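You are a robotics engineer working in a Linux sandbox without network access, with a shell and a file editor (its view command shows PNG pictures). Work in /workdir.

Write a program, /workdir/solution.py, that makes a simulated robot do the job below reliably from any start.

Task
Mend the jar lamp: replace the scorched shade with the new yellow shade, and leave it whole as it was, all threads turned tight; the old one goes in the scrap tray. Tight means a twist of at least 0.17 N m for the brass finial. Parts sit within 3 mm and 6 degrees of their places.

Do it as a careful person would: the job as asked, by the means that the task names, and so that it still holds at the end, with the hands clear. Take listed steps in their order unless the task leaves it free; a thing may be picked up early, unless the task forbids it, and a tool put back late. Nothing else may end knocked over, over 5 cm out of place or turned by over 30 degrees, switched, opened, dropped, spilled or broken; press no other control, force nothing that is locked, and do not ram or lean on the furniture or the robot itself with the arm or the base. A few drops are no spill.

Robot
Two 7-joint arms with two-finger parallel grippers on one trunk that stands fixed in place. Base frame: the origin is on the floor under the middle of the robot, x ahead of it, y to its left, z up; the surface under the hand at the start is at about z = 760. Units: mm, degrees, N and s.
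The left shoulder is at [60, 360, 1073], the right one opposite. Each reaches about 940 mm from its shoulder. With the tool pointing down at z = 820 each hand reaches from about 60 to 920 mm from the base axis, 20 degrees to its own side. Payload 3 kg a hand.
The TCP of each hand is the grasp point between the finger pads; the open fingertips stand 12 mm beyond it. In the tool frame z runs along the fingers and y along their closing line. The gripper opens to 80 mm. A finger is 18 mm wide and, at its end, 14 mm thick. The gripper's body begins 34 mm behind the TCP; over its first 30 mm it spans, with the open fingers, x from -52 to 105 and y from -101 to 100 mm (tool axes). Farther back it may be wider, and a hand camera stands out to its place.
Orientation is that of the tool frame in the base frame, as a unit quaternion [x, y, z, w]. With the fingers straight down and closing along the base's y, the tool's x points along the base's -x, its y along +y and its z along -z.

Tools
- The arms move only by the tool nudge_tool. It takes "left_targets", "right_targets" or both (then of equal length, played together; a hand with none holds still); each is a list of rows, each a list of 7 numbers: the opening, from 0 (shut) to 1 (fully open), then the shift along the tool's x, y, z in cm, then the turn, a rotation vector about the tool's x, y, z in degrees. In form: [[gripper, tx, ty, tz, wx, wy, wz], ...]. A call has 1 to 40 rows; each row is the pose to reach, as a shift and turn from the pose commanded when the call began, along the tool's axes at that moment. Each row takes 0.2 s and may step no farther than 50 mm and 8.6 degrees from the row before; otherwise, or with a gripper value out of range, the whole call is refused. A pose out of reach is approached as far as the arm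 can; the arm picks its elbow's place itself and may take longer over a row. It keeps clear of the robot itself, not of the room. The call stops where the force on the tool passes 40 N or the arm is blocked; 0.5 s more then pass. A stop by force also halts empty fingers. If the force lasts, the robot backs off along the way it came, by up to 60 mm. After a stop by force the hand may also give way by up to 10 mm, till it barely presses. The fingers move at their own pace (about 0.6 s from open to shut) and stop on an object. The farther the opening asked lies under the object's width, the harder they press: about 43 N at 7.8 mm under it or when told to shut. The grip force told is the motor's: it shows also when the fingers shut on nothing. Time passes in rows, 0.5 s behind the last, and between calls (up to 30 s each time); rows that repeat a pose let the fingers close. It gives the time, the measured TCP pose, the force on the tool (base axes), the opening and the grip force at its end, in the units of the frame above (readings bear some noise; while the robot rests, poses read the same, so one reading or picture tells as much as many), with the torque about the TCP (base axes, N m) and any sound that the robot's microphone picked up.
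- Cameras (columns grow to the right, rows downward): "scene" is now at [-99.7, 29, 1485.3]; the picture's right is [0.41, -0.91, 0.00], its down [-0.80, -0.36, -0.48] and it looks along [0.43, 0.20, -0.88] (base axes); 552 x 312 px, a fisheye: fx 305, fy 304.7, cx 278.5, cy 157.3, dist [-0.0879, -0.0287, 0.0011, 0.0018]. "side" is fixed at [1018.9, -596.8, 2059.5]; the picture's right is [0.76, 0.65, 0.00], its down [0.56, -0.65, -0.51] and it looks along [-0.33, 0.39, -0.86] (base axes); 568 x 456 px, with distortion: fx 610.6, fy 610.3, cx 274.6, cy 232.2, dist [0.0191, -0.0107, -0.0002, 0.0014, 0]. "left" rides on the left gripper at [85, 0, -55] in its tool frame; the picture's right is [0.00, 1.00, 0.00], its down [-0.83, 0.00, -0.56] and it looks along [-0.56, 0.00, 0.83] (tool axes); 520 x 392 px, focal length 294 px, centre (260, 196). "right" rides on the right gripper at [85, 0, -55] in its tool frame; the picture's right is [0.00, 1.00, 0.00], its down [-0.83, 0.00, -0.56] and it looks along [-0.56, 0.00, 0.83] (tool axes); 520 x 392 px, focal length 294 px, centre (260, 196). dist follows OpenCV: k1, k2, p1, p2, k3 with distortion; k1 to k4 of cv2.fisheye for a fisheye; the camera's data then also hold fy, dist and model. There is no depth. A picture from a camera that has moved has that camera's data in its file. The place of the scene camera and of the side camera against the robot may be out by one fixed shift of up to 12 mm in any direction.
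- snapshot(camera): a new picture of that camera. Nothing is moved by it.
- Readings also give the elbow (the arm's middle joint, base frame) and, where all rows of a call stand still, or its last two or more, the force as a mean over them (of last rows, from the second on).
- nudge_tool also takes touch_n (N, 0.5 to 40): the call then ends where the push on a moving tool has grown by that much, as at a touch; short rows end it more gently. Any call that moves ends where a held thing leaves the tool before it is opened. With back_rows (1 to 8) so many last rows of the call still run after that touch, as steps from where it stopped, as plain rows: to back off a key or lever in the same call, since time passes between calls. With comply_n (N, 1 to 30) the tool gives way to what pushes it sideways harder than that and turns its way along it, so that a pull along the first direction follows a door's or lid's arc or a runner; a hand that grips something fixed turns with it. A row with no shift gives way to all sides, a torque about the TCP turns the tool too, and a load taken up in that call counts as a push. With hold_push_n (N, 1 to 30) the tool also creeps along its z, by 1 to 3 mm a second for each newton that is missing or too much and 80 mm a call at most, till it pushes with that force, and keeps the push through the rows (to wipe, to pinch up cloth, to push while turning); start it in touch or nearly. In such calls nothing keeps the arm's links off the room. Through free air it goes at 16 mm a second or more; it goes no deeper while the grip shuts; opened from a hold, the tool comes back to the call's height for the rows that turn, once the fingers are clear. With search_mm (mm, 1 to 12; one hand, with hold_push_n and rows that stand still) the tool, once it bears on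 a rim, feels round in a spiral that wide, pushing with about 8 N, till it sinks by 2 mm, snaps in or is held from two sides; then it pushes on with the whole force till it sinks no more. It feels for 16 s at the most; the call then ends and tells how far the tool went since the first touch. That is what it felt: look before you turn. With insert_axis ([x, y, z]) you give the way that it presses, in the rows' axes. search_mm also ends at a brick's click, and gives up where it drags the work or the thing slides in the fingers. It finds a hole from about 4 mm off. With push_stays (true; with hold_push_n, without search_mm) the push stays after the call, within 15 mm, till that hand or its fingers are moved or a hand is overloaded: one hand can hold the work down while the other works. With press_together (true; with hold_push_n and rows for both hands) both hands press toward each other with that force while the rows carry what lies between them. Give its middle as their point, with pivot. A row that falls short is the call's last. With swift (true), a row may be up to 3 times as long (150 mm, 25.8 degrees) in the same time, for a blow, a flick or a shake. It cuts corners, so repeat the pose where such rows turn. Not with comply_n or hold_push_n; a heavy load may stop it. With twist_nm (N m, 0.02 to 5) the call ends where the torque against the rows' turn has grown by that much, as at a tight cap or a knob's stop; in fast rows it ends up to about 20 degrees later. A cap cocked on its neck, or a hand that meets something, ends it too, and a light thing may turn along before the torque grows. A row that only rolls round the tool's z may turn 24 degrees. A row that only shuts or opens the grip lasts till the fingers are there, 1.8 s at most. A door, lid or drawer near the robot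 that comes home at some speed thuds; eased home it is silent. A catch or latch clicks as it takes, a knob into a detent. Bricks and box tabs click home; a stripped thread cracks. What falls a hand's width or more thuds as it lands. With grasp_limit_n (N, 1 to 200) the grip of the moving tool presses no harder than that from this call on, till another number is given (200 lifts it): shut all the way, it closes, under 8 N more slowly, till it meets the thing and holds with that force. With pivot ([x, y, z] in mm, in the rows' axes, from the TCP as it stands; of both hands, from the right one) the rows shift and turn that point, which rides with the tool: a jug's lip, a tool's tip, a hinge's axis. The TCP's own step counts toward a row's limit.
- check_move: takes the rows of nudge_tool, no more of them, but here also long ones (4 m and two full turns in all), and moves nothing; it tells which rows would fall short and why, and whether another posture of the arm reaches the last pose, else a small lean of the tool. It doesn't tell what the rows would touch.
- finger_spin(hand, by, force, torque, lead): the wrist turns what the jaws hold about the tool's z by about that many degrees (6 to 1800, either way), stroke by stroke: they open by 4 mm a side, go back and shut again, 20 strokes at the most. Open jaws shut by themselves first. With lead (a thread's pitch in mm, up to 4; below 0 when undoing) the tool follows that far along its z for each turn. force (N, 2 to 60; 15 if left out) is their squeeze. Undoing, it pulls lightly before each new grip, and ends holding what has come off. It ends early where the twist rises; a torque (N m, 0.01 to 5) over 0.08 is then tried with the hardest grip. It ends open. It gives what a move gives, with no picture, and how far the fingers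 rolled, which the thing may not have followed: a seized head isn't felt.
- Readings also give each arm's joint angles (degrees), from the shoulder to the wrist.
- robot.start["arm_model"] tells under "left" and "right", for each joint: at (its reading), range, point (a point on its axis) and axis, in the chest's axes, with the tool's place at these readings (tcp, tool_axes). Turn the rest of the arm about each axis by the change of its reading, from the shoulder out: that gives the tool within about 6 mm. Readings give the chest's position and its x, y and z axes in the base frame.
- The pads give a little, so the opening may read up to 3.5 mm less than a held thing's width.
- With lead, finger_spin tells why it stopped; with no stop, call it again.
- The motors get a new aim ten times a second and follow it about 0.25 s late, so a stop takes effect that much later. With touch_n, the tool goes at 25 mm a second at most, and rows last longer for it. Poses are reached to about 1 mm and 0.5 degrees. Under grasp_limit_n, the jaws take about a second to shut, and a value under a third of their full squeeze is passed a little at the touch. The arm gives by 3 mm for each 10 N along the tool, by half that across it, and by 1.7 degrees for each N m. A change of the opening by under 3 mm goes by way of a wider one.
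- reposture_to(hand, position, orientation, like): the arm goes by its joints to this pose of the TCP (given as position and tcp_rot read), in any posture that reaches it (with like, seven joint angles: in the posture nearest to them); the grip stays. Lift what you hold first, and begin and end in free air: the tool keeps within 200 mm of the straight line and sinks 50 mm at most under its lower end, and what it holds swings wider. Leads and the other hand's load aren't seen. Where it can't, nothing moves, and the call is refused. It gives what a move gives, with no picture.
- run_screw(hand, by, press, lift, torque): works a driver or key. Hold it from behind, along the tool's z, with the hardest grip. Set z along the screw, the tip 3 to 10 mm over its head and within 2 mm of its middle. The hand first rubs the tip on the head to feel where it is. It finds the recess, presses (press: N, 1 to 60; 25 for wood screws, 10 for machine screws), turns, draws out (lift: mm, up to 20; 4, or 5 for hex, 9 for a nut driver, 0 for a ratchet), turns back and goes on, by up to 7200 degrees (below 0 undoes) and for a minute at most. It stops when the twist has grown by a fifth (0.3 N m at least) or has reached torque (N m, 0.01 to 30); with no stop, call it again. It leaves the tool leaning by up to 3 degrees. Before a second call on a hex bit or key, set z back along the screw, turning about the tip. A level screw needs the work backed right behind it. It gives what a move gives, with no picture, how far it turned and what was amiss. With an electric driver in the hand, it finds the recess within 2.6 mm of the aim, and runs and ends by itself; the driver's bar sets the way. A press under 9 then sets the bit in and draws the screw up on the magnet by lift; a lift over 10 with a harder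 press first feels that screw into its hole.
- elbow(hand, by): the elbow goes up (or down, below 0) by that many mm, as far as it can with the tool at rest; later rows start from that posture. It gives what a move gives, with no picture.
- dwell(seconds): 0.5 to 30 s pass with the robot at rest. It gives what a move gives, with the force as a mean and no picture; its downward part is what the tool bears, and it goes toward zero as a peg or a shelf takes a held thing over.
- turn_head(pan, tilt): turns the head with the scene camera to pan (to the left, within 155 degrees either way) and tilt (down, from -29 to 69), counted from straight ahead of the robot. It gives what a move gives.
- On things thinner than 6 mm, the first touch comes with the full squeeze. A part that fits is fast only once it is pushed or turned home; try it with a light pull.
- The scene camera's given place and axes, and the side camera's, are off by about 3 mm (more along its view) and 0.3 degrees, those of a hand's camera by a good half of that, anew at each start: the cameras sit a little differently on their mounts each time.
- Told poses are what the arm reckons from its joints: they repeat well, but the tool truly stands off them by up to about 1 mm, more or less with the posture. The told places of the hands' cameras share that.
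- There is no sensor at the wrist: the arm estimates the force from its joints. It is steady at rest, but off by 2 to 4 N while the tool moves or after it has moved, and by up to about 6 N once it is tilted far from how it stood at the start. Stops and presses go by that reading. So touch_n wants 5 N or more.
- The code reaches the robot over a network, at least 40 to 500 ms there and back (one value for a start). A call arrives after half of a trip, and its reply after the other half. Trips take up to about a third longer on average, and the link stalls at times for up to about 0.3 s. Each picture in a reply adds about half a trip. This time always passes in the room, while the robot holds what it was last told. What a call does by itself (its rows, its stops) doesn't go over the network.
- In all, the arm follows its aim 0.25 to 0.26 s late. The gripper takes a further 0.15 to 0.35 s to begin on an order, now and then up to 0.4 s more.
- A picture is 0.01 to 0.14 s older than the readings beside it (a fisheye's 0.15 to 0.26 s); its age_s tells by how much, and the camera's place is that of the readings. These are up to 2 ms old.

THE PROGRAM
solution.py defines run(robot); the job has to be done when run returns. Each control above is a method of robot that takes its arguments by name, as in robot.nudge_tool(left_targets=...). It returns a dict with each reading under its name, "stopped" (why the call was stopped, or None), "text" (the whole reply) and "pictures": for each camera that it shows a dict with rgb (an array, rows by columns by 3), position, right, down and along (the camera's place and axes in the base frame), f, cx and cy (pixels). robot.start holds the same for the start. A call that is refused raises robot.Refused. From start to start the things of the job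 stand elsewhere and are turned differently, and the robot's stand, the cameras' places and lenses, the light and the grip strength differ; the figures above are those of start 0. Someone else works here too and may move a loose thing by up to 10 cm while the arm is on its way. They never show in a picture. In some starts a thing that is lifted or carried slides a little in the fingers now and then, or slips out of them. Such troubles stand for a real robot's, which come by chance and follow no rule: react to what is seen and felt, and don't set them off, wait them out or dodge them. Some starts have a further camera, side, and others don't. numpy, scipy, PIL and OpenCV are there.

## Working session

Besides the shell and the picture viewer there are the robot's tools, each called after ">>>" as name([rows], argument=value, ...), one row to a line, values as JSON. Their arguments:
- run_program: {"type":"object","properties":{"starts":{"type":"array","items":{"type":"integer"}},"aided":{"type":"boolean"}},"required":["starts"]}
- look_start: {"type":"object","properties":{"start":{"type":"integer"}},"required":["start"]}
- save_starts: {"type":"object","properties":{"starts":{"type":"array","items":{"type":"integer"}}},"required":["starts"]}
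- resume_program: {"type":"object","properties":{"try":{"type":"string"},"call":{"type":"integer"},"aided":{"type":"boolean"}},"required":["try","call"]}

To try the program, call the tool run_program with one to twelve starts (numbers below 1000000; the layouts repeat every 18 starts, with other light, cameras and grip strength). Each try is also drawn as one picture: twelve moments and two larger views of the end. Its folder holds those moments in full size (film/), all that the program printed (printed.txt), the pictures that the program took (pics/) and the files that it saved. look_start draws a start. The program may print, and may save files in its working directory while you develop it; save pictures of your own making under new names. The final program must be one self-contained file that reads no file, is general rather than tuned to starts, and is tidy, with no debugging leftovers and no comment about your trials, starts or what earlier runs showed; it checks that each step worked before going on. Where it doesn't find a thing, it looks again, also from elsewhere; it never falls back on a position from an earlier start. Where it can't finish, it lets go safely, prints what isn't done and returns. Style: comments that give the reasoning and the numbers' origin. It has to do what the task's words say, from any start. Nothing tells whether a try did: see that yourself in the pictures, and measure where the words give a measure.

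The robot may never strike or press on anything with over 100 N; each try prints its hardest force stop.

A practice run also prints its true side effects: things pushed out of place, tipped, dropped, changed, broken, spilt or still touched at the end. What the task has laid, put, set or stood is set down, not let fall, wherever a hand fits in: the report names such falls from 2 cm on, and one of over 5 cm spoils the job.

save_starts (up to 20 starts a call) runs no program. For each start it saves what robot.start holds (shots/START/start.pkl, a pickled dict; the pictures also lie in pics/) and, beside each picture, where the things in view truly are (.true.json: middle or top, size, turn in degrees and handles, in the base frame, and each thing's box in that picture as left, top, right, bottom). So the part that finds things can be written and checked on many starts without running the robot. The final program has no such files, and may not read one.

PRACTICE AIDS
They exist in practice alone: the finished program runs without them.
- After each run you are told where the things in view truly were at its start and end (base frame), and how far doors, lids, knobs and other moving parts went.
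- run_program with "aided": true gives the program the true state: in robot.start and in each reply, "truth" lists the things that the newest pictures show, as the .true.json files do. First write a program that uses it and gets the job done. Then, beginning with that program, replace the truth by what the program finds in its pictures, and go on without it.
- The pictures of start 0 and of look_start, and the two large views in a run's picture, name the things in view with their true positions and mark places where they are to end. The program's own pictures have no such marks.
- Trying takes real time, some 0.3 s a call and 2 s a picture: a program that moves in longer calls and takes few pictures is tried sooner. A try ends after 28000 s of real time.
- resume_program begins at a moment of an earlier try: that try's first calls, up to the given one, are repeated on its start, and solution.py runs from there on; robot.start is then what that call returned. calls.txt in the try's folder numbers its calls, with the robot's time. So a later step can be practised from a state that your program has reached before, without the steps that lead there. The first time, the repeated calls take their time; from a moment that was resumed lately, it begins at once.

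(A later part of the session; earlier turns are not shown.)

```bash
cd /workdir && cat src/b_vision.py
```

```text
# ---- Outlines: what a part's edges are, seen from an eye given in the part's own frame.
# Each gives points on the edges and the edges' directions there.

def circle(radius, z, count):
    angles = np.linspace(0, 2 * np.pi, count, endpoint=False)
    cos, sin = np.cos(angles), np.sin(angles)
    return np.c_[radius * cos, radius * sin, np.full(count, z)], np.c_[-sin, cos, 0 * cos]


def lathe(profile, lift=0.0):
    return np.vstack([circle(radius, z + lift, 36)[0] for radius, z in profile])


def joined(*outlines):
    return tuple(np.vstack(part) for part in zip(*outlines))


def only(outline, keep):
    return outline[0][keep], outline[1][keep]


def wire_edges(line, radius, eye):
    """Both edges of a round wire along the line."""
    points, tangents = line
    aside = unit(np.cross(tangents, points - eye)) * radius
    return joined((points + aside, tangents), (points - aside, tangents))


class Silhouette:
    """The common outline of some convex pieces. Edges of brass on brass are too faint to use."""

    def __init__(self, pieces, eye):
        self.eye = eye
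        ahead = unit(pieces[0].mean(0) - eye)
        across = unit(np.cross(ahead, np.eye(3)[np.abs(ahead).argmin()]))
        self.axes = np.array([across, np.cross(ahead, across), ahead])
        self.loops = [piece[cv2.convexHull(self.flat(piece), returnPoints=False)[:, 0]]
                      for piece in pieces]

    def flat(self, points):
        local = (points - self.eye) @ self.axes.T
        return (1000 * local[:, :2] / np.maximum(local[:, 2:], 1)).astype(np.float32)

    def covers(self, points, but=None):
        spots = self.flat(points)
        covered = np.zeros(len(points), bool)
        for loop in self.loops:
            if loop is not but:
                corners = self.flat(loop)
                sides, to = np.roll(corners, -1, 0) - corners, spots[:, None] - corners
                covered |= (sides[:, 0] * to[..., 1] > sides[:, 1] * to[..., 0]).all(1)
        return covered

    def edges(self, spacing):
        found = []
        for loop in self.loops:
            sides = np.roll(loop, -1, 0) - loop
            lengths = np.linalg.norm(np.cross(sides, self.axes[2]), axis=1)
            ends = np.cumsum(lengths)
            marks = np.arange(spacing / 2, ends[-1], spacing)
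            i = np.searchsorted(ends, marks)
            points = loop[i] + sides[i] * (1 - (ends[i] - marks) / lengths[i])[:, None]
            found.append(only((points, unit(sides[i])), ~self.covers(points, but=loop)))
        return joined(*found)


FINIAL_PIECES = [lathe(HEAD_PROFILE), lathe(NECK_PROFILE)]
CAP_PIECE = lathe(HEAD_PROFILE[1:])
LAMP_TOP_PIECES = [lathe([(HUB_RADIUS, 0), (HUB_RADIUS, -SADDLE_THICKNESS)]),
                   lathe([(STUD_RADIUS, 0), (STUD_RADIUS, STUD_HEIGHT - 1),
                          (STUD_RADIUS - 1, STUD_HEIGHT)])]
HUB_PIECE = lathe([(HUB_RADIUS, HUB_TOP), (HUB_RADIUS, HUB_BOTTOM)])
RIM_LINE = circle(SHADE_RADIUS - RIM_WIRE, -RIM_WIRE, 96)
ROUGH_RIM = joined(circle(SHADE_RADIUS, -RIM_WIRE, 20), circle(SHADE_RADIUS - 2 * RIM_WIRE, 0, 21))


def spoke_lines():
    hub, rim = (np.array([radius, 0, z]) for radius, z in SPOKE_ENDS)
    points = hub + np.linspace(0.08, 0.9, 20)[:, None] * (rim - hub)
    tangents = np.tile(unit(rim - hub), (len(points), 1))
    return joined(*[(points @ about_z(a).T, tangents @ about_z(a).T) for a in (0, 120, 240)])


SPOKE_LINES = spoke_lines()


def finial_outline(eye):
    """Frame: the middle of its base, z up its axis. Its dark bore shows from below."""
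    bore = circle(BORE_RADIUS, 0, 20 * (unit(eye)[2] < -0.3))
    return joined(Silhouette(FINIAL_PIECES, eye).edges(1.0), bore)


def cap_outline(eye):
    """All that shows from above of a finial on the table, as its sides mirror the wood."""
    return Silhouette([CAP_PIECE], eye).edges(1.0)


def saddle_outline(eye):
    """Frame: the foot of the stud."""
    return Silhouette(LAMP_TOP_PIECES, eye).edges(1.0)


def shade_outline(eye, on_lamp=False, gap=None):
    """Frame: the middle of its top, z up, x along a spoke. gap: from the hub up to the finial."""
    pieces = [HUB_PIECE]
    if on_lamp:
        pieces += [piece + HUB_BOTTOM * UP for piece in LAMP_TOP_PIECES]
    if gap is not None:
        pieces += [piece + (HUB_TOP + gap) * UP for piece in FINIAL_PIECES]
    middle = Silhouette(pieces, eye)
    spokes = wire_edges(SPOKE_LINES, SPOKE_WIRE, eye)
    parts = [wire_edges(RIM_LINE, RIM_WIRE, eye), middle.edges(1.5),
             only(spokes, ~middle.covers(spokes[0]))]
    if not on_lamp:
        parts.append(circle(HUB_HOLE, HUB_TOP, 12))
    # The lower rim shows from inside, through the top, and from outside where it faces the eye.
    low = circle(SHADE_RADIUS - RIM_WIRE, RIM_WIRE - SHADE_HEIGHT, 72)
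    points, tangents = wire_edges(low, RIM_WIRE, eye)
    inner = apart(points, 0 * UP) < SHADE_RADIUS - RIM_WIRE
    at_top = points + (eye - points) * points[:, 2:] / (points[:, 2:] - eye[2])
    through_top = (apart(at_top, 0 * UP) < SHADE_RADIUS - 7) & ~middle.covers(points)
    facing = ((eye - points)[:, :2] * points[:, :2]).sum(1) > 7 * SHADE_RADIUS
    parts.append(only((points, tangents), np.where(inner, through_top, facing)))
    return joined(*parts)


def tray_lines(half, count):
    """The straight stretches of a square, without the tray's round corners."""
    along = np.linspace(-0.8, 0.8, count) * TRAY_HALF
    points = np.c_[np.full(count, half), along, 0 * along]
    tangents = np.tile([0.0, 1.0, 0.0], (count, 1))
    return joined(*[(points @ about_z(a).T, tangents @ about_z(a).T) for a in range(0, 360, 90)])


TRAY_PIECE = np.vstack([tray_lines(TRAY_HALF, 2)[0],
                        tray_lines(TRAY_HALF, 2)[0] - TRAY_HEIGHT * UP])


def tray_outline(eye):
    """Frame: the middle of its rim."""
    return joined(Silhouette([TRAY_PIECE], eye).edges(5.0), tray_lines(TRAY_HALF - TRAY_WALL, 20))


# ---- Pictures

class View:
    """One picture of a hand camera, with what is needed to hold outlines against it."""

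    def __init__(self, picture, eye, in_the_way):
        self.eye = eye
        self.axes = np.array([picture['right'], picture['down'], picture['along']], float)
        self.focal = picture['f']
        self.centre = np.array([picture['cx'], picture['cy']]) - 0.5    # pixels count from 0
        # Logarithms make an edge as strong in shadow as in the sun; 12 levels tame the grain.
        rgb = cv2.GaussianBlur(np.asarray(picture['rgb'], np.float32), (0, 0), 0.6)
        red, green, blue = np.moveaxis(np.log(rgb + 12), 2, 0)
        self.light, self.yellow, self.red = (red + green + blue) / 3, green - blue, red - green
        self.colour = np.dstack([self.light, self.yellow, self.red])
        # Brass has a yellow of 0.7 to 1.3, wood of 0.2 to 0.5 with as much red, the floor no red.
        self.brass = np.clip(np.minimum(self.yellow - 0.35, self.yellow - self.red - 0.1) / 0.3,
                             0, 1) * (self.red > -0.05)
        self.shine = np.maximum(self.brass, self.light > 5.3)      # brass, or a glint on it
        self.wood = (self.red > 0.14) & (self.red < 0.65) & (self.yellow < 0.7) & (self.light < 5.1)
        self.dark = self.light < 3.9
        self.pale = (abs(self.yellow - 0.1) < 0.22) & (abs(self.red - 0.05) < 0.17) & ~self.dark
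        self.grey = (abs(self.yellow - 0.05) < 0.15) & (abs(self.red) < 0.2) & (self.light > 3.7)
        self.blue = (self.red < -0.12) & (self.yellow < 0.05)
        self.clear = np.zeros(self.light.shape, np.float32)
        self.clear[3:-3, 3:-3] = 1
        for piece in in_the_way:
            corners = np.clip(self.project(piece), -5000, 5000).round().astype(np.int32)
            cv2.fillConvexPoly(self.clear, cv2.convexHull(corners), 0)
        self._gradients = {}

    def project(self, points):
        local = (points - self.eye) @ self.axes.T
        return local[..., :2] / np.maximum(local[..., 2:], 1) * self.focal + self.centre

    def on_plane(self, pixels, z):
        rays = np.c_[(pixels - self.centre) / self.focal, np.ones(len(pixels))] @ self.axes
        return self.eye + rays * ((z - self.eye[2]) / np.minimum(rays[:, 2], -1e-3))[:, None]

    def pixels_per_mm(self, point):
        return self.focal / max(np.linalg.norm(point - self.eye), 1)

    @staticmethod
    def sample(image, pixels):
        """Interpolated values of the image; zero outside it."""
        flat = pixels.reshape(-1, 2).astype(np.float32)
        rows = np.pad(flat, ((0, 1024 - len(flat) % 1024), (0, 0))).reshape(-1, 1024, 2)
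        values = cv2.remap(image.astype(np.float32, copy=False), rows, None, cv2.INTER_LINEAR)
        return values.reshape(-1, *image.shape[2:])[:len(flat)].reshape(
            pixels.shape[:-1] + image.shape[2:])

    def sees(self, points):
        return self.sample(self.clear, self.project(points)) > 0.5

    def mean(self, image, points):
        """The image's mean over those of the points that are in sight."""
        seen = self.sees(points)
        return (self.sample(image, self.project(points)) * seen).sum(-1) / (seen.sum(-1) + 1e-6)

    def normals(self, points, tangents):
        pixels = self.project(points)
        along = unit(self.project(points + 0.1 * tangents) - pixels)
        return pixels, np.stack([-along[..., 1], along[..., 0]], -1)

    def edge_score(self, points, tangents, blur):
        """From 0 to 1: how well edges in the picture run along the outline (on the last axis)."""
        if blur not in self._gradients:
            down, right = np.gradient(cv2.GaussianBlur(self.colour, (0, 0), blur), axis=(0, 1))
            products = [(a * b).sum(2) for a, b in ((right, right), (right, down), (down, down))]
            self._gradients[blur] = np.dstack(products + [self.clear]) * self.clear[..., None]
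        pixels, normals = self.normals(points, tangents)
        xx, xy, yy, seen = np.moveaxis(self.sample(self._gradients[blur], pixels), -1, 0)
        nx, ny = normals[..., 0], normals[..., 1]
        across = np.maximum(xx * nx * nx + 2 * xy * nx * ny + yy * ny * ny, 0)
        # Grain and edges that merely cross the outline change along it as well, and so drop out.
        edge = np.maximum(np.sqrt(across) - 1.5 * np.sqrt(np.maximum(xx + yy - across, 0)), 0)
        edge *= np.hypot(1, blur)
        # An outline that is more than half out of sight can't earn the full score.
        return (edge / (edge + 0.04)).sum(-1) / np.maximum(seen.sum(-1), seen.shape[-1] / 2)

    def nearest_edges(self, pixels, normals, span):
        """How far along each normal the best edge within span pixels lies, and its weight."""
        steps = np.arange(-span - 1, span + 1.01, 0.5)
        beside = np.array([-1.2, 0, 1.2])[:, None] * (normals[:, None, None, ::-1] * [1, -1])
        spots = pixels[:, None, None] + steps[:, None, None] * normals[:, None, None] + beside
        profile = self.sample(self.colour, spots).mean(2)
        slope = np.linalg.norm(profile[:, 2:] - profile[:, :-2], axis=2)
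        before, here, after, steps = slope[:, :-2], slope[:, 1:-1], slope[:, 2:], steps[2:-2]
        merit = here * (here >= before) * (here > after) * np.exp(-0.5 * (steps / span / 0.6) ** 2)
        best = np.arange(len(pixels)), merit.argmax(1)
        a, b, c = before[best], here[best], after[best]
        offsets = steps[best[1]] + 0.25 * (a - c) / np.minimum(a - 2 * b + c, -1e-6)
        weights = b * b / (b * b + 0.05 ** 2) * (merit[best] > 0) * self.sample(self.clear, pixels)
        return np.where(weights > 0, offsets, 0), weights

    def outline(self, shape, pose):
        points, tangents = shape(pose.inverse().place(self.eye))
        return pose.place(points), tangents @ pose.R.T

    def score(self, shape, pose):
        return float(self.edge_score(*self.outline(shape, pose), 0.6))

    def slide(self, shape, pose, shifts, blur):
        """The pose, moved by the one of the shifts that lays the outline best on the edges."""
        points, tangents = self.outline(shape, pose)
        scores = self.edge_score(points + shifts[:, None], tangents, blur)
        return pose.shifted(shifts[scores.argmax()])

    def fit(self, shape, pose, slack, spans=(3, 2, 2, 1.5, 1.5)):
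        """Robust least squares onto the edges. slack: how far the pose may be off in x, y, z
        (mm) and about them (degrees)."""
        start, prior = pose, 1 / np.square(slack)
        for span in spans:
            points, tangents = self.outline(shape, pose)
            pixels, normals = self.normals(points, tangents)
            offsets, weights = self.nearest_edges(pixels, normals, span)
            motions = [*np.eye(3), *(np.radians(np.cross(a, points - pose.p)) for a in np.eye(3))]
            slopes = np.stack([((self.project(points + motion / 100) - pixels) * normals).sum(1)
                               for motion in motions], 1) * 100
            gone = np.r_[pose.p - start.p, turn_vector(pose.R @ start.R.T)]
            step = np.zeros(6)
            for _ in range(4):
                trust = weights / (1 + ((offsets - slopes @ step) / (0.35 * span)) ** 2)
                step = np.linalg.solve(slopes.T @ (slopes * trust[:, None]) + np.diag(prior),
                                       slopes.T @ (trust * offsets) - prior * gone)
            pose = Pose(pose.p + step[:3], turn(step[3:]) @ pose.R)
        return pose

    def lattice(self, z, step):
        """The points of a level grid over the work area that are in sight."""
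        points = square_grid(800, step, [z]) + [600, 0, 0]
        points = points[np.abs(points[:, 0] - 650) < 400]
        return points[self.sees(points)]


def peaks(points, scores, spacing, count):
    """Indices of the best scores whose points lie at least spacing apart."""
    scores, found = np.array(scores, float), []
    while len(found) < count and len(scores) and scores.max() > 0:
        found.append(scores.argmax())
        scores[np.linalg.norm(points - points[found[-1]], axis=1) < spacing] = 0
    return found


def lattice_scores(view, places, line, blur):
    """The edge score of an outline at each of the places, in batches that bound the memory."""
    batches = np.array_split(places, len(places) // 4000 + 1)
    return np.concatenate([view.edge_score(line[0] + batch[:, None], line[1], blur)
                           for batch in batches])


def blur_for(view, point):
    """A blur that lets an edge be 2.5 mm off at that point."""
    return float(np.clip(np.round(2.5 * view.pixels_per_mm(point)), 1, 4))


# ---- Finding the parts. Each finder gives (evidence, pose) pairs. Real parts have an evidence of
# 0.6 and more, clutter and shadows one of 0.45 at the most.

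SURE = 0.52
LIKELY = 0.38                               # enough for a part that is found just where it was
FREE = (9, 9, 9, 9, 9, 9)                   # slack of a fit in all six ways
LEVEL = (9, 9, 9, 0.01, 0.01, 9)            # ... of a thing that is known to stand level
RESTING = (9, 9, 0.05, 0.01, 0.01, 9)       # ... and whose height is known as well


def sure(found):
    return best_first(pair for pair in found if pair[0] > SURE)


def shade_evidence(view, shape, pose):
    # Rim and spokes must both be there: a bowl has no spokes, the harp has no rim.
    weaker = min(view.score(partial(wire_edges, line, wire), pose)
                 for line, wire in ((RIM_LINE, RIM_WIRE), (SPOKE_LINES, SPOKE_WIRE)))
    # The hub's colour counts little, as it glints white in the sun. The lining is always pale.
    hub = view.mean(view.brass, pose.place(circle(8, HUB_TOP, 12)[0]))
    wall = lathe([(SHADE_RADIUS - 3, z) for z in (-10, -25, -40)])
    eye = pose.inverse().place(view.eye)
    at_top = wall + (eye - wall) * wall[:, 2:] / (wall[:, 2:] - eye[2])
    lining = view.mean(view.pale, pose.place(wall[apart(at_top, 0 * UP) < SHADE_RADIUS - 8]))
    return (view.score(shape, pose) + weaker) / 2 + 0.1 * hub - 0.5 * max(0.75 - lining, 0)


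def wall_yellowness(view, pose):
    """The share of a shade's outside that is yellow: a third and more of the new one's."""
    wall = lathe([(SHADE_RADIUS, z) for z in (-20, -45, -70)])
    eye = pose.inverse().place(view.eye)
    facing = wall[:, :2] @ eye[:2] > SHADE_RADIUS ** 2
    return view.mean(view.brass, pose.place(wall[facing]))


def settle_shade(view, guess, shape, slack=FREE):
    """The shade that lies within a few mm and degrees of the guess."""
    pose = view.slide(shape, guess, square_grid(4, 1, range(-8, 9, 2)), blur_for(view, guess.p) / 2)
    pose = view.fit(shape, view.fit(shape, pose, slack, (5, 4, 3)), slack)
    return shade_evidence(view, shape, pose), pose


def best_spoke_yaw(view, pose):
    """The shade's pose, turned about its axis so that the spokes lie on brass lines."""
    turns = [Pose(pose.p, pose.R @ about_z(angle)) for angle in np.arange(-60, 60, 2.0)]
    spokes = partial(wire_edges, SPOKE_LINES, SPOKE_WIRE)
    blur = blur_for(view, pose.p) / 2
    return max(turns, key=lambda turned: view.edge_score(*view.outline(spokes, turned), blur)
               + view.mean(view.brass, turned.place(SPOKE_LINES[0])))


def shade_by_rim(view, guess, shape, slack):
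    """First the rim, then the spokes, then the whole."""
    pose = view.fit(partial(wire_edges, RIM_LINE, RIM_WIRE), guess, slack, (6, 4, 3))
    return settle_shade(view, best_spoke_yaw(view, pose), shape, slack)


def find_shades(view, z, shape):
    """Upright shades whose top is about at that height."""
    places = view.lattice(z, 4)
    blur = blur_for(view, view.on_plane(view.centre[None], z)[0])
    found = []
    for i in peaks(places, lattice_scores(view, places, ROUGH_RIM, blur), 12, 6):
        evidence, pose = shade_by_rim(view, upright(places[i]), shape, LEVEL)
        # A circle of another size fits only at a wrong height; 8 mm are the camera's own error.
        found.append((evidence - 0.01 * max(abs(pose.p[2] - z) - 8, 0), pose))
    return found


def find_tray(view):
    """Squares of the tray's size that are grey in the corners, which a shade leaves free."""
    places = view.lattice(TABLE + TRAY_HEIGHT, 6)
    places = places[view.mean(view.grey, places[:, None] + circle(88, 0, 16)[0]) > 0.3]
    squares = []
    for yaw in range(0, 90, 5):
        line = [part @ about_z(yaw).T for part in tray_lines(TRAY_HALF - TRAY_WALL / 2, 8)]
        scores = lattice_scores(view, places, line, 1.5)
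        squares += [(scores[i], upright(places[i], yaw)) for i in peaks(places, scores, 20, 2)]
    found = []
    for _, pose in best_first(squares)[:8]:
        pose = view.slide(tray_outline, pose, square_grid(21, 3), 1.0)
        pose = view.fit(tray_outline, pose, (9, 9, 2, 0.01, 0.01, 9), (5, 4, 3, 2))
        inside = view.mean(view.grey, pose.place(tray_lines(TRAY_HALF - 14, 2)[0]))
        outside = view.mean(view.grey, pose.place(tray_lines(TRAY_HALF + 14, 5)[0]))
        whole = view.sees(pose.place(tray_lines(TRAY_HALF, 5)[0])).mean()
        found.append((view.score(tray_outline, pose) - 0.5 * max(0.7 - inside, 0)
                      - 0.5 * max(outside - 0.4, 0) - max(0.7 - whole, 0), pose))
    return found


def brass_spots(view, z, count, white=False):
    """Places at that height with the most brass around them, and less of it farther out.
    white: a glint counts as brass, even with no yellow beside it."""
    places, colour = view.lattice(z, 4), view.shine if white else view.brass
    brass, shine, outer = (view.mean(image, places[:, None] + circle(radius, 0, 8)[0])
                           for image, radius in ((colour, 7), (view.shine, 7), (colour, 26)))
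    return places[peaks(places, np.minimum(shine, 2 * brass) - outer - 0.15, 20, count)]


def find_fallen_shades(view):
    """Shades at any height and lean, with no part under the table: a rim around a hub."""
    found = find_shades(view, ON_TABLE, shade_outline) + find_shades(view, ON_LAMP, shade_outline)
    spots = [pose.place(HUB_TOP * UP) for evidence, pose in found if evidence > LIKELY]
    leans = turn(square_grid(36, 6))
    points, tangents = (part @ leans.transpose(0, 2, 1)
                        for part in (ROUGH_RIM[0] - HUB_TOP * UP, ROUGH_RIM[1]))
    for spot in chain(spots, *(brass_spots(view, ON_TABLE + 30, 8, white) for white in (0, 1))):
        hubs = np.vstack([view.on_plane(view.project(spot)[None], z)
                          for z in np.arange(ON_TABLE - 15, ON_LAMP + 15, 6)])
        scores = view.edge_score(hubs[:, None, None] + points, tangents, blur_for(view, spot))
        for i in peaks(leans[:, :, 2], scores.max(0), 0.25, 3):     # leans 15 degrees apart
            guess = Pose(hubs[scores[:, i].argmax()] - HUB_TOP * leans[i, :, 2], leans[i])
            found.append(shade_by_rim(view, guess, shade_outline, FREE))
    foot = circle(SHADE_RADIUS, -SHADE_HEIGHT, 12)[0]
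    return [pair for pair in found if pair[1].place(foot)[:, 2].min() > TABLE - 12]


def settle_saddle(view, guess, within):
    """The lamp's bare top within so many mm of the guess."""
    pose = view.slide(saddle_outline, guess, square_grid(within, 1), blur_for(view, guess.p) / 2)
    pose = view.fit(saddle_outline, pose, RESTING)
    # The blue jar lies straight under it, and shows around the bulb.
    jar = at_height(pose.p, TABLE + 65) + lathe([(30, 0), (42, -10)])
    return view.score(saddle_outline, pose) - max(0.25 - view.mean(view.blue, jar), 0), pose


def find_saddle(view):
    return [settle_saddle(view, upright(spot), 8) for spot in brass_spots(view, SADDLE, 6)]


def finial_evidence(view, shape, pose, loose=False):
    """It shines within its outline, in a yellow that isn't greenish. A loose one must also be
    wholly in sight, with no more of that yellow around it but mostly the table or the tray."""
    points = view.outline(shape, pose)[0]
    middle = points.mean(0)
    inside = np.vstack([middle + scale * (points - middle) for scale in (0.35, 0.7)])
    brass = view.mean(view.brass, inside)
    redness = view.mean(view.red * view.brass, inside) / max(brass, 0.01)
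    lacks = [0.75 - view.mean(view.shine, inside), 0.35 - brass, 3 * (0.18 - redness)]
    if loose:
        outside = middle + (1.3 + 0.17 / view.pixels_per_mm(middle)) * (points - middle)
        plain = (view.red > 0.14) | ((view.dark | view.grey) & (view.light < 5.3))
        lacks += [0.9 - view.sees(points).mean(), 0.6 * (0.65 - view.mean(plain, outside)),
                  view.mean(view.brass * (view.red > 0.1), outside) - 0.1]
    return view.score(shape, pose) - np.maximum(lacks, 0).sum()


def settle_finial(view, guess, within):
    """The loose finial within so many mm of the guess."""
    shapes, found = [cap_outline if guess.tilt < 45 else finial_outline], []
    if guess.tilt < 45 and unit(view.eye - guess.p)[2] < 0.6:
        shapes.append(finial_outline)       # from low down its sides show, unless they are hidden
    for shape in shapes:
        pose = view.slide(shape, guess, square_grid(within, 1.5), blur_for(view, guess.p) / 2)
        pose = view.fit(shape, pose, RESTING)
        found.append((finial_evidence(view, shape, pose, loose=True), pose))
    return best_first(found)[0]


def finial_at_rest(spot, attitude):
    """Its pose when it rests in that attitude with its middle over the spot."""
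    lowest = (np.vstack(FINIAL_PIECES) @ attitude[2]).min()
    return Pose(spot - at_height(FINIAL_MIDDLE * attitude[:, 2], lowest), attitude)


def find_finial(view, floor):
    """The finial on a floor of that height, standing or fallen."""
    found = []
    for spot in brass_spots(view, floor + FINIAL_MIDDLE, 10):
        pixel = view.project(spot)[None]
        guesses = [upright(view.on_plane(pixel, floor + 30)[0] - 30 * UP)]      # by its cap
        under = at_height(view.on_plane(pixel, floor + HEAD_WIDTH / 2)[0], floor)
        guesses += [finial_at_rest(under, about_z(yaw) @ turn([0, tilt, 0]))
                    for tilt in FALLEN_TILTS for yaw in range(0, 360, 20 if tilt == 90 else 40)]
        found += [settle_finial(view, guess, 9) for guess in guesses]
    return found


def find_finial_in_hand(view, hand, guess):
    """The finial's pose between the fingers, along whose pads it may have slid. To be believed,
    a pose that is swung round between them has to fit plainly better."""
    head = guess.place(HEAD_GRIP * UP)
    found = [(LIKELY, guess)]
    for angle in range(0, 360, 15):
        pose = Pose(head, turn(angle * hand.R[:, 1])) @ guess.shifted(-head)
        shifts = box(range(-6, 7, 2) if angle else [0], [0], np.arange(-16, 4, 0.5)) @ hand.R.T
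        pose = view.slide(finial_outline, pose, shifts, 1.0)
        pose = view.fit(finial_outline, pose, (0.3, 0.3, 2, 1, 1, 1))
        found.append((view.score(finial_outline, pose) - 0.1 * bool(angle), pose))
    return best_first(found)[0][1]


def find_finial_on_stud(view, shade):
    """The finial's pose over that shade's hub; None if it isn't there. The hub has 2 mm of play
    on the stud. Across the view that can be measured; along it, it looks like a height."""
    seated = shade @ upright(HUB_TOP * UP)
    shifts = box([0], np.arange(-2.5, 3, 0.5), np.arange(-1, 14, 0.5))
    pose = view.slide(finial_outline, seated, shifts @ about_z(heading(shade.p - view.eye)).T, 1.0)
    pose = view.fit(finial_outline, pose, (0.5, 0.5, 9, 0.01, 0.01, 0.01))
    return pose if finial_evidence(view, finial_outline, pose) > 0.33 else None


class TableMap:
    """Where bare table top has been seen, on a grid."""
    STEP = 5.0

    def __init__(self):
        xs, ys = np.arange(250, 1050, self.STEP), np.arange(-800, 800, self.STEP)
        self.cells = np.stack(np.meshgrid(xs, ys, [TABLE], indexing='ij'), -1)[:, :, 0]
        self.wood = np.zeros(self.cells.shape[:2], bool)
        self.shadow = self.wood.copy()

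    def add(self, view):
        pixels, seen = view.project(self.cells), view.sees(self.cells)
        self.wood |= seen & (view.sample(view.wood, pixels) > 0.5)
        self.shadow |= seen & (view.sample(view.dark, pixels) > 0.5)

    def vacate(self, p, radius):
        self.wood |= apart(self.cells, p) < radius

    def is_bare(self, points):
        """Whether all of the points lie over places where nothing but the table was seen."""
        i, j = np.clip((points - self.cells[0, 0])[:, :2] // self.STEP, 0,
                       np.array(self.wood.shape) - 1).astype(int).T
        return (self.wood | self.shadow)[i, j].all()

    def room(self):
        """For each cell, the distance to the nearest thing or edge, and that to the edge alone."""
        # The top is the hull of the broad wooden patches, without the legs that show below it.
        broad = cv2.morphologyEx(self.wood.astype(np.uint8), cv2.MORPH_OPEN, np.ones((11, 11)))
        top = np.zeros_like(broad)
        if broad.any():
            cv2.fillConvexPoly(top, cv2.convexHull(cv2.findNonZero(broad)), 1)
        free = cv2.medianBlur(top & (self.wood | self.shadow), 3)
        return [cv2.distanceTransform(np.pad(area, 1), cv2.DIST_L2, 5)[1:-1, 1:-1].ravel()
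                * self.STEP for area in (free, top)]
```

```bash
cd /workdir && cat dev/vw.py dev/ld.py dev/t50.py && python3 dev/vw.py 034_start426 3 1 38 39 42 43 48 49 51 52 64
```

```text
"""montage of views: vw.py run cols scale n n n"""
import sys,pickle,numpy as np,cv2
run,cols,sc=sys.argv[1],int(sys.argv[2]),float(sys.argv[3])
ims=[]
for n in sys.argv[4:]:
    d=pickle.load(open(f'/workdir/runs/{run}/view_{int(n):03d}.pkl','rb'))
    im=cv2.resize(np.asarray(d['pic']['rgb'])[:,:,::-1].copy(),None,fx=sc,fy=sc,interpolation=cv2.INTER_CUBIC)
    cv2.putText(im,str(n),(5,20),0,0.7,(255,0,255),2); ims.append(im)
while len(ims)%cols: ims.append(0*ims[0])
cv2.imwrite('/workdir/v/m.png',np.vstack([np.hstack(ims[i:i+cols]) for i in range(0,len(ims),cols)]))
import sys,glob,pickle,importlib,time
sys.path.insert(0,'/workdir/dev')
_ns={}
import os
for f in sorted(glob.glob('/workdir/src/[a-y]_*.py')): exec(compile(open(f).read(),f,'exec'),globals())
CAMT=np.array([[0,1,0],[-0.8274,0,-0.5615],[-0.5615,0,0.8274]])
def fingers_(w):
    out=[]
    for s in (1,-1):
        for secs in ((((-10,10),(0,15),9),((-10,10),(0,15),-10)),(((-10,10),(4,15),-8),((-12,12),(14,30),-36))):
            out.append(np.array([[x,s*(w/2+y),z] for xs,ys,z in secs for x in xs for y in ys],float))
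    return out
def old_view(f,off=(0,0,0)):
    d=pickle.load(open(f,'rb')); pic=d['pic']; h='left' if '_left_' in f else 'right'; rep=d['rep']
    tool=Pose(np.array(rep[h+'_position'],float),Rotation.from_quat(rep[h+'_tcp_rot']).as_matrix())
    v=View(pic,tool.place(np.array([85,0,-55.])+off),[tool.place(p) for p in fingers_(rep[h+'_gripper_width'])])
    v.rgb=pic['rgb']; v.tool=tool
    return v,d['truth']
def draw(view,items,sc=2,box=None):
    im=view.rgb[:,:,::-1].astype(np.float32)*(0.6+0.4*view.clear[...,None])
    im=cv2.resize(im.astype(np.uint8),None,fx=sc,fy=sc,interpolation=cv2.INTER_CUBIC)
    for shape,pose in items:
        for u in view.project(view.outline(shape,pose)[0]): cv2.circle(im,tuple(int(v) for v in np.round((u+0.5)*sc-0.5)),1,(255,0,255),-1)
    if box: im=im[box[1]*sc:box[3]*sc,box[0]*sc:box[2]*sc]
    return im
def new_view(f):
    d=pickle.load(open(f,'rb')); hp=Pose(*d['hand'])
    v=View(d['pic'],d['eye'],[hp.place(p) for p in finger_pieces(d['width'])]); v.rgb=np.asarray(d['pic']['rgb']); v.hand=hp; v.width=d['width']
    return v,d['truth']
exec(open('/workdir/dev/ld.py').read())
def parts(view,shape,pose):
    points = view.outline(shape, pose)[0]
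    middle = points.mean(0)
    inside = np.vstack([middle + scale * (points - middle) for scale in (0.35, 0.7)])
    brass = view.mean(view.brass, inside)
    redness = view.mean(view.red * view.brass, inside) / max(brass, 0.01)
    outside = middle + (1.3 + 0.17 / view.pixels_per_mm(middle)) * (points - middle)
    plain = (view.red > 0.14) | ((view.dark | view.grey) & (view.light < 5.3))
    return dict(score=view.score(shape,pose),shine=view.mean(view.shine, inside),brass=brass,red=redness,sees=view.sees(points).mean(),obr=view.mean(view.brass, outside),plain=view.mean(plain, outside))
if __name__=='__main__':
    ims=[]
    for n in sys.argv[2:]:
        v,t=new_view(f'/workdir/runs/{sys.argv[1]}/view_{int(n):03d}.pkl'); T=t['brass finial']; c=np.array(T['centre'],float)
        F=[(e,p) for e,p in best_first(find_finial(v,TABLE)) if apart(p.place(17.7*UP),c)<30]
        print(n,T['centre'],T['yaw'],T['tilt'])
        u=v.project(c).round().astype(int); b=[max(u[0]-45,0),max(u[1]-45,0)]; b=[min(b[0],430),min(b[1],302)]; b+= [b[0]+90,b[1]+90]
        row=[draw(v,[],4,b)]
        for e,p in F[:2]:
            sh=cap_outline if p.tilt<45 else finial_outline
            print('   ',round(e,2),p.p.round(),round(p.tilt),round(heading(p.R[:,2])),{k:round(float(x),2) for k,x in parts(v,sh,p).items()})
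            row.append(draw(v,[(sh,p)],4,b))
        while len(row)<3: row.append(row[0]*0)
        ims.append(np.vstack(row))
    cv2.imwrite('/workdir/v/m.png',np.hstack(ims))
```

```bash
cd /workdir && wc -l src/* && sed -n 1,420p src/d_job.py
```

```text
  137 src/a_head.py
  536 src/b_vision.py
  247 src/c_arm.py
  872 src/d_job.py
   87 src/z_debug.py
 1879 total


# ---- The job

TRAVEL = ON_LAMP + 80.0             # TCP height at which the hand clears the lamp and its finial
CARRY = ON_LAMP + 105.0             # ... and at which a shade's lower rim clears the stud
SPOKE_GRIP = np.array([45.0, 0.0, -7.0])    # in a shade's frame; a finger's width clear of the rim
SPOKE_OPENING, FINIAL_OPENING, LENGTHWISE_OPENING = 24.0, 40.0, 50.0
HARP_PLAY = 28.0                    # a lifted shade may go this far aside and not touch the harp
# The camera lets the hand lean 34 degrees its way at the table, and the block 56 the other way.
# Taken at the one end and left at the other, a lying finial is stood upright, and one that rests
# on its dome is laid on its side.
RIGHTING_LEAN = -34
APPROACH = 36.0                     # the last look at a loose finial is from this far off
STROKE = 270.0                      # of the last joint's 328 degrees
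STEADY = 8.0                        # a push that keeps the lamp from rocking and creeping round
BACK_OFF = 11.0                     # twice what the arm gives under the hardest push used here
TIGHT = 0.17                        # as the task asks
TWIST_MARGIN = 0.08                 # twice the error of a mean of four readings
STIFF = 0.13                        # a single reading over this is seldom a mere error
GAP_ERROR = 1.7                     # seen at a slant, the hub's play on the stud passes for a gap


def finial_grip(finial, angle, pitch, aside=0.0):
    """(hand pose, opening) on a loose finial: turned by angle from its axis, leaning by pitch.
    On a lying one the pads stay 5.5 mm short of its middle, so that their tips clear the table."""
    lying = finial.tilt > 45
    lengthwise = lying and abs(wrap(angle, 180)) > 20
    middle = Pose(finial.place((18 if lengthwise else HEAD_GRIP) * UP),
                  about_z(heading(-finial.R[:, 2]) + angle) @ turn([0, pitch, 0]))
    return (middle @ upright([aside, 0, 5.5 * lying]),
            LENGTHWISE_OPENING if lengthwise else FINIAL_OPENING)


@dataclass(eq=False)
class Part:
    name: str
    pose: Pose = None               # where it was last seen
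    dropped: bool = False


class Job:
    def __init__(self, robot):
        readings = dict(robot.start)
        self.hands = [Hand(robot, side, readings) for side in ('left', 'right')]
        self.old, self.new = Part('scorched shade'), Part('yellow shade')
        self.finial = Part('finial')
        self.lamp = None            # the pose of a shade that is seated on it
        self.gap = 0.0              # between hub and finial; None while the finial is off
        self.spoke_yaw = None       # how the old shade's spokes stood
        self.tray = None
        self.depth = None           # how far ahead the parts stood; things behind may be tall
        self.laid_at = []           # spots on which the finial was laid on its side
        self.lost = None            # why the finial is past rescue, once it is
        self.table = TableMap()

    # -- Getting about

    def park(self, hand):
        home = upright([420, 400 * hand.outward, 1200])
        if np.linalg.norm(hand.pose.p - home.p) > 20:
            hand.rise(TRAVEL)
            hand.go(home)

    def travel(self, hand, goal, pace=40.0):
        """Over everything to the goal, with the other hand out of the way."""
        self.park(next(other for other in self.hands if other is not hand))
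        level = CARRY if hand.load else TRAVEL
        if hand.load is self.finial:        # no higher than need be: 15 mm over the tallest thing
            level = max(top for _, _, top in self.standing_things()) + 15 + HEAD_GRIP
        if apart(hand.pose.p, goal.p) > 25:
            hand.rise(level)
            hand.go(Pose(at_height(goal.p, max(goal.p[2], level)), goal.R), pace)
        hand.rise(min(goal.p[2], level))
        hand.go(goal, pace)

    def nearest_hand(self, p):
        return min(self.hands, key=lambda hand: apart(p, hand.shoulder))

    def lookout(self, p, z, yaw):
        """The hand pose at height z from which the place p is well in sight."""
        # The clear part of the picture is about 25 degrees ahead of straight down.
        ahead = max((z + CAMERA_MOUNT[2] - p[2]) * 0.47 + CAMERA_MOUNT[0], 0)
        return upright(at_height(p, z) - about_z(yaw) @ [ahead, 0, 0], yaw)

    def look_down(self, hand, p, z, yaw=None):
        """A view of the place p from height z, or from higher up if something is in the way."""
        if yaw is None:
            yaw = hand.pose.yaw
            if abs(hand.wrist(upright(p, yaw))) > 135:
                yaw = hand.bearing(p)
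        while self.clearance(hand.body(self.lookout(p, z, yaw), hand.opening)) < 3:
            z += 10
        self.travel(hand, self.lookout(p, z, yaw))
        return hand.look()

    def overviews(self, rounds=3):
        """Views of the whole table, from other sides each round."""
        for x, y, yaw in ((450, 210, 0), (520, 330, -30), (420, 200, 30))[:rounds]:
            for hand in self.hands:
                self.travel(hand, upright([x, y * hand.outward, 1270], yaw * hand.outward))
                view = hand.look()
                self.table.add(view)
                yield view

    def standing_things(self, but=None):
        """(place, radius, top) of upright cylinders that hold the lamp and the shades."""
        things = [(self.lamp.p, radius, TABLE + top) for radius, top in LAMP_STEPS]
        for shade in (self.old, self.new):
            if shade is not but:
                lean = np.sin(np.radians(shade.pose.tilt))
                things.append((shade.pose.place(-SHADE_HEIGHT / 2 * UP),
                               SHADE_RADIUS + lean * SHADE_HEIGHT / 2,
                               shade.pose.p[2] + lean * SHADE_RADIUS))
        return things

    def clearance(self, points, but=None):
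        """How far the points keep from the things that are known; below 0 also at the table.
        The things count as solid down to the table, so the way straight up is as clear."""
        gaps = [np.maximum(apart(points, p) - radius, points[:, 2] - top)
                for p, radius, top in self.standing_things(but)]
        in_tray = self.tray.inverse().place(points)
        gaps.append(np.maximum(abs(abs(in_tray[:, :2]).max(1) - TRAY_HALF) - TRAY_WALL,
                               in_tray[:, 2]))
        return np.min(gaps) if points[:, 2].min() > TABLE + 2 else -1.0

    def free_spots(self, part, hands, near):
        """Some bare places on the table for the part, which those hands reach; the best first."""
        cells, (bare, from_edge) = self.table.cells.reshape(-1, 3), self.table.room()
        from_tray = abs(self.tray.inverse().place(cells)[:, :2]).max(1) - TRAY_HALF
        # Shades stand, or are yet to stand, on the lamp and in the tray.
        shades = [shade.pose.p for shade in (self.old, self.new) if shade is not part]
        from_tall = np.min([apart(cells, p) for p in (*shades, self.lamp.p, self.tray.p)], 0)
        from_tall -= SHADE_RADIUS
        room = np.minimum(from_edge, from_tray)
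        if part is self.finial:     # the gripper comes down beside it, lower than a shade is tall
            room, needed = np.minimum(room, from_tall - 50), 25
        else:
            room = np.min([room, from_tall, apart(cells, self.finial.pose.p) - 80], 0)
            needed = SHADE_RADIUS + 5
        fit = np.all([room > needed, *(apart(cells, hand.shoulder) < 750 for hand in hands)], 0)
        if not fit.any():
            raise Setback(f'there is no room on the table for the {part.name}')
        # Streaks in the wood pass for things, so the barest place will do if none is quite bare.
        spare = np.minimum(room, bare) - needed
        merit = np.clip(spare, 0, 60) + 20 * np.minimum(spare, 0) - apart(cells, near) / 12
        # A round thing belongs well away from the edge, over which it could roll.
        merit += np.minimum(from_edge, 180) / 2 - np.maximum(cells[:, 0] - self.depth, 0)
        # Better not to carry it over the tray or a shade, out of which it couldn't be fetched.
        way = np.linspace(near, cells, 8)
        for p, radius in ((self.tray.p, TRAY_HALF + 30), (self.new.pose.p, SHADE_RADIUS + 20)):
            merit -= 20 * (apart(way, p).min(0) < radius)
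        return cells[peaks(cells, (merit - merit.min() + 1) * fit, 55, 8)]

    # -- Finding things

    def survey(self):
        """Finds the shade on the lamp, the yellowest shade on the table, and the tray."""
        on_lamp, on_table, trays = [], [], []
        for count, view in enumerate(self.overviews(), 1):
            on_lamp += find_shades(view, ON_LAMP, partial(shade_outline, on_lamp=True, gap=0))
            on_table += [(evidence + wall_yellowness(view, pose), pose)
                         for evidence, pose in sure(find_shades(view, ON_TABLE, shade_outline))]
            trays += find_tray(view)
            if count % 2 == 0 and sure(on_lamp) and sure(on_table) and sure(trays):
                self.lamp = self.old.pose = sure(on_lamp)[0][1]
                self.new.pose, self.tray = sure(on_table)[0][1], sure(trays)[0][1]
                self.finial.pose, self.spoke_yaw = self.lamp.shifted(HUB_TOP * UP), self.lamp.yaw
                self.depth = max(self.lamp.p[0], self.new.pose.p[0], self.tray.p[0]) + SHADE_RADIUS
                return
        raise Setback('the lamp, the yellow shade and the tray were not all in sight')

    def is_seated(self, shade):
        return (apart(shade.pose.p, self.lamp.p) < 3 and abs(shade.pose.p[2] - ON_LAMP) < 3
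                and shade.pose.tilt < 4)

    def shape_at(self, z):
        if z > ON_LAMP - 10:
            return partial(shade_outline, on_lamp=True, gap=self.gap)
        return shade_outline

    def spot_shade(self, view, shade):
        """Looks for the shade in the view: first where it was, then wherever it can stand."""
        def searches():
            unmoved = [settle_shade(view, shade.pose, self.shape_at(shade.pose.p[2]))]
            yield unmoved + (find_fallen_shades(view) if shade.dropped else [])
            for z in sorted((ON_LAMP, ON_TABLE), key=lambda z: abs(z - shade.pose.p[2])):
                yield find_shades(view, z, self.shape_at(z))

        other = self.new if shade is self.old else self.old
        for found in searches():
            for _, pose in sure(found):
                if apart(pose.p, other.pose.p) > 110:       # two shades can't stand closer
                    # The spokes are alike; the frame's x stays on the one that it was on.
                    pose @= upright(0 * UP, 120 * round((shade.pose.yaw - pose.yaw) / 120))
                    shade.pose = upright(pose.p, pose.yaw) if pose.tilt < 2 else pose
                    return True
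        return False

    def search_shade(self, hand, shade):
        place = at_height(shade.pose.p, ON_TABLE)
        views = chain((self.look_down(hand, place, z) for z in (1120,)), self.overviews())
        if not any(self.spot_shade(view, shade) for view in views):
            raise Setback(f'the {shade.name} is nowhere in sight')

    def calibrate(self, hand, shade):
        """Three looks all round a shade that stands at a known height."""
        true_z = min((ON_LAMP, ON_TABLE, IN_TRAY), key=lambda z: abs(z - shade.pose.p[2]))
        if true_z != ON_LAMP:
            true_z = IN_TRAY if self.is_in_tray(shade.pose.p, 0) else ON_TABLE
        place, first = hand.pose.p, 120 * np.sign(hand.wrist(hand.pose) or 1)
        poses, sightings = [], []
        for wrist in (first, 0, -first):
            hand.go(hand.above(place, wrist))
            view = hand.look()
            evidence, pose = settle_shade(view, upright(shade.pose.p, shade.pose.yaw),
                                          self.shape_at(true_z), LEVEL)
            if evidence < SURE:
                raise Setback(f'the {shade.name} is no longer where it was')
            poses.append(hand.pose)
            sightings.append(pose.p)
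        shade.pose = upright(hand.correct_mount(poses, sightings, true_z), pose.yaw)

    def inspect(self, hand, shade):
        """Fixes the shade's pose from close above it."""
        for _ in range(4):
            expected = shade.pose
            view = self.look_down(hand, expected.p, max(expected.p[2], ON_TABLE) + 60)
            if not self.spot_shade(view, shade):
                self.search_shade(hand, shade)
            elif np.linalg.norm(shade.pose.p - expected.p) < 25:
                if not hand.calibrated and shade.pose.tilt < 2:
                    self.calibrate(hand, shade)
                    view = hand.look()
                if shade.pose.tilt < 2 and abs(shade.pose.p[2] - ON_LAMP) < 3:
                    self.lamp = upright(shade.pose.p, shade.pose.yaw)
                    self.see_stud(view)
                return
        raise Setback(f'the {shade.name} could not be seen from close by')

    def is_in_tray(self, p, radius):
        return abs(self.tray.inverse().place(p)[:2]).max() < TRAY_HALF - TRAY_WALL - radius

    def inspect_tray(self):
        hand = self.nearest_hand(self.tray.p)
        views = chain((self.look_down(hand, self.tray.p, z) for z in (1080,)), self.overviews())
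        for view in views:
            found = sure(find_tray(view))
            if found:
                self.tray = found[0][1]
                return
        raise Setback('the tray is nowhere in sight')

    def inspect_bare_lamp(self, hand):
        for z in (SADDLE + 90, SADDLE + 170):
            view = self.look_down(hand, self.lamp.p, z)
            guess = upright(at_height(self.lamp.p, SADDLE))
            found = sure([settle_saddle(view, guess, 10)]) or sure(find_saddle(view))
            if found:
                self.lamp = upright(at_height(found[0][1].p, ON_LAMP), self.lamp.yaw)
                return
        raise Setback("the lamp's bare stud is not in sight")

    def finials_in(self, view, floor=TABLE):
        """Poses of what looks like the loose finial in the view, the likeliest first. Its flanks
        mirror the table, so less evidence will do in plain sight on table that used to be bare."""
        tops = np.array([self.lamp.p, self.old.pose.p, self.new.pose.p])
        hubs = view.project(tops + HUB_TOP * UP)        # they are brass too, and of its size
        found = []
        for evidence, pose in find_finial(view, floor):
            middle = pose.place(FINIAL_MIDDLE * UP)
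            plain = (self.table.is_bare(middle + square_grid(10, 5))
                     and self.clearance(np.linspace(middle, view.eye, 50)) > 0)
            in_reach = apart(middle, self.nearest_hand(middle).shoulder) < 900
            if in_reach and apart(hubs, view.project(middle)).min() > 15:
                found.append((evidence + 0.1 * plain, pose))
        return [pose for _, pose in sure(found)]

    def look_for_finial(self, place):
        """A close look at that place, from a side where nothing tall hides it."""
        hand, place = self.nearest_hand(place), at_height(place, TABLE + 15)
        height = SADDLE + STUD_HEIGHT + 20

        def merit(yaw):
            pose = self.lookout(place, height, yaw)
            sight = np.linspace(place, pose.place(CAMERA_MOUNT), 12)[2:]
            return (min(self.clearance(sight), 30) + min(hand.to_spare(pose), 0) / 5
                    - abs(hand.wrist(pose) - hand.wrist(hand.pose)) / 50)

        yaw = max((hand.above(place, wrist).yaw for wrist in range(-135, 136, 15)), key=merit)
        return self.finials_in(self.look_down(hand, place, height, yaw),
                               TABLE + TRAY_FLOOR * self.is_in_tray(place, 0))

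    def inspect_finial(self):
        """Looks where it was, then wherever something like it shows, and last around the jar."""
        places = chain([self.finial.pose.p],
                       (pose.p for view in self.overviews() for pose in self.finials_in(view)),
                       self.lamp.p + circle(70, 0, 4)[0])
        tried = []
        for place in places:
            while all(apart(place, other) > 25 for other in tried):
                tried.append(place)
                found = self.look_for_finial(place)
                if found and apart(found[0].p, place) < 40:
                    self.finial.pose = found[0]
                    return
                place = found[0].p if found else place
        raise Hidden('the finial is nowhere in sight')

    # -- Shades

    def shade_grips(self, shade, hand):
        """(merit, grip in the shade's frame) for every way that this hand can take a spoke.
        A shade that has fallen down over the harp is got at only with the hand leaning outward."""
        for spoke, lean, outside in product((0, 120, 240), {0, 25 * shade.dropped}, (0, 180)):
            grip = Pose(about_z(spoke) @ SPOKE_GRIP,
                        about_z(spoke) @ turn([0, lean, 0]) @ about_z(outside))
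            pose = shade.pose @ grip
            lifted = Pose(at_height(pose.p, CARRY), about_z(shade.pose.yaw) @ grip.R)
            clearance = self.clearance(hand.body(pose, SPOKE_OPENING), but=shade)
            if (clearance > 3 and hand.reaches(pose.shifted(20 * UP))
                    and hand.reaches(lifted, HARP_PLAY)):
                # With the camera over the hub, rather than outside the rim, the hub is in sight.
                yield (min(clearance, 30) + min(hand.to_spare(pose), 40) / 2 - outside / 3
                       - 4 * lean - max(abs(hand.wrist(pose)) - 130, 0)), grip

    def shade_goal(self, hand, grip, top, yaw=None):
        """The best (merit, pose) for a shade with its top there, spokes at yaw if that is given."""
        ways = []
        for angle in range(0, 360, 15):
            goal = upright(top, angle + (yaw or 0))
            pose = goal @ grip
            lifted = Pose(at_height(pose.p, CARRY), pose.R)
            if hand.reaches(pose.shifted(22 * UP)) and hand.reaches(lifted, HARP_PLAY):
                ways.append((min(hand.to_spare(lifted), 20) - abs(hand.wrist(pose)) / 20
                             + 25 * (yaw is not None and angle % 120 == 0), goal))
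        return best_first(ways)[0] if ways else None

    def plan_carry(self, shade, top, yaw=None, hands=None):
        """The best (hand, grip, goal) to bring the shade's top there; None if there is none."""
        plans = []
        for hand in hands or self.hands:
            for merit, grip in self.shade_grips(shade, hand):
                way = self.shade_goal(hand, grip, top, yaw)
                if way:
                    plans.append((merit + way[0], hand, shade.pose @ grip, grip, way[1]))
        plan = self.best_in_reach(plans)
        return plan and (plan[0], *plan[2:])

    def see_held_shade(self, hand):
        """Measures how the shade hangs in the fingers, in which it may swing along the spoke or
        around it. Gives the view; None if the shade can't be made out in it."""
        view, shade = hand.look(), hand.load
        shade.pose = hand.pose @ hand.held
        for axis in ([0, 1, 0], [1, 0, 0]):
            swings = (Pose(0 * UP, turn(angle * np.array(axis))) for angle in range(-24, 25, 8))
            found = [settle_shade(view, hand.pose @ swing @ hand.held, shade_outline)
                     for swing in swings]
            evidence, pose = best_first(found)[0]
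            if evidence > LIKELY:
                shade.pose, hand.held = pose, hand.pose.inverse() @ pose
                return view
        return None

    def pick_shade(self, hand, shade, grip):
        """By a spoke, as the wall would dent. One that stands free may have been moved while the
        arm was on its way, so it gets a last look."""
        hand.set_fingers(SPOKE_OPENING)
        self.travel(hand, shade.pose @ grip @ upright(45 * UP))
        expected, standing = shade.pose, shade.pose.tilt < 2
        if standing and not (self.spot_shade(hand.look(), shade)
                             and apart(shade.pose.p, expected.p) < 6):
            raise Setback(f'the {shade.name} has been moved')
        hand.go(shade.pose @ grip @ upright(24 * UP))
        if hand.feel_toward(shade.pose @ grip) > 4:
            raise Setback(f'the fingers met something over the {shade.name}')
        hand.set_fingers(0)
        if not 1.2 < hand.width < 8:
            raise Setback(f'the fingers missed the spoke of the {shade.name}')
        hand.take(shade, shade.pose)
        if standing:
            self.table.vacate(shade.pose.p, SHADE_RADIUS * (shade.pose.p[2] < ON_TABLE + 3))
            hand.rise(hand.pose.p[2] + 20, pace=5)      # straight up, until the hub is off the stud
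        else:       # along its axis until it is over what it leans on, and then upright
            raised = shade.pose @ upright(50 * UP)
            for pose in (raised, upright(raised.p, raised.yaw)):
                hand.go(pose @ hand.held.inverse(), pace=5)
        hand.rise(CARRY, pace=15)
        self.see_held_shade(hand)

    def release(self, hand, opening):
        hand.load = None
        hand.set_fingers(opening)
        hand.go(hand.pose @ upright(45 * UP), pace=15)

    def lower_shade(self, hand, goal, anyhow=False):
        """The last few mm, by feel; lets go only of a shade that then stands at the goal."""
        shade = hand.load
        hand.feel_toward(goal.shifted(-1 * UP) @ hand.held.inverse(), pace=3)
        self.see_held_shade(hand)
        if not anyhow and (abs(shade.pose.p[2] - goal.p[2]) > 3 or shade.pose.tilt > 5):
            raise Setback(f'the {shade.name} did not come down onto its place')
        self.release(hand, SPOKE_OPENING)

    def stand_shade(self, hand, goal, anyhow=False):
        self.travel(hand, goal.shifted(55 * UP) @ hand.held.inverse(), pace=25)
        self.see_held_shade(hand)
        self.lower_shade(hand, goal, anyhow)

    def seat_shade(self, hand, goal):
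        """Hub over stud. From 60 mm up, the camera sees the saddle past the hub's edge."""
        self.travel(hand, Pose(at_height(goal.p, CARRY + 5), goal.R) @ hand.held.inverse(), pace=25)
        if not self.see_held_shade(hand):
            raise Setback('it is not plain how the shade hangs in the fingers')
        if hand.feel_toward(goal.shifted(62 * UP) @ hand.held.inverse()) > 8:
            raise Setback('the shade met something on its way over the harp')
        view = self.see_held_shade(hand)
        found = view and settle_saddle(view, upright(at_height(goal.p, SADDLE)), 8)
        if not found or found[0] < LIKELY:
            raise Setback('the stud is not in sight through the shade')
```

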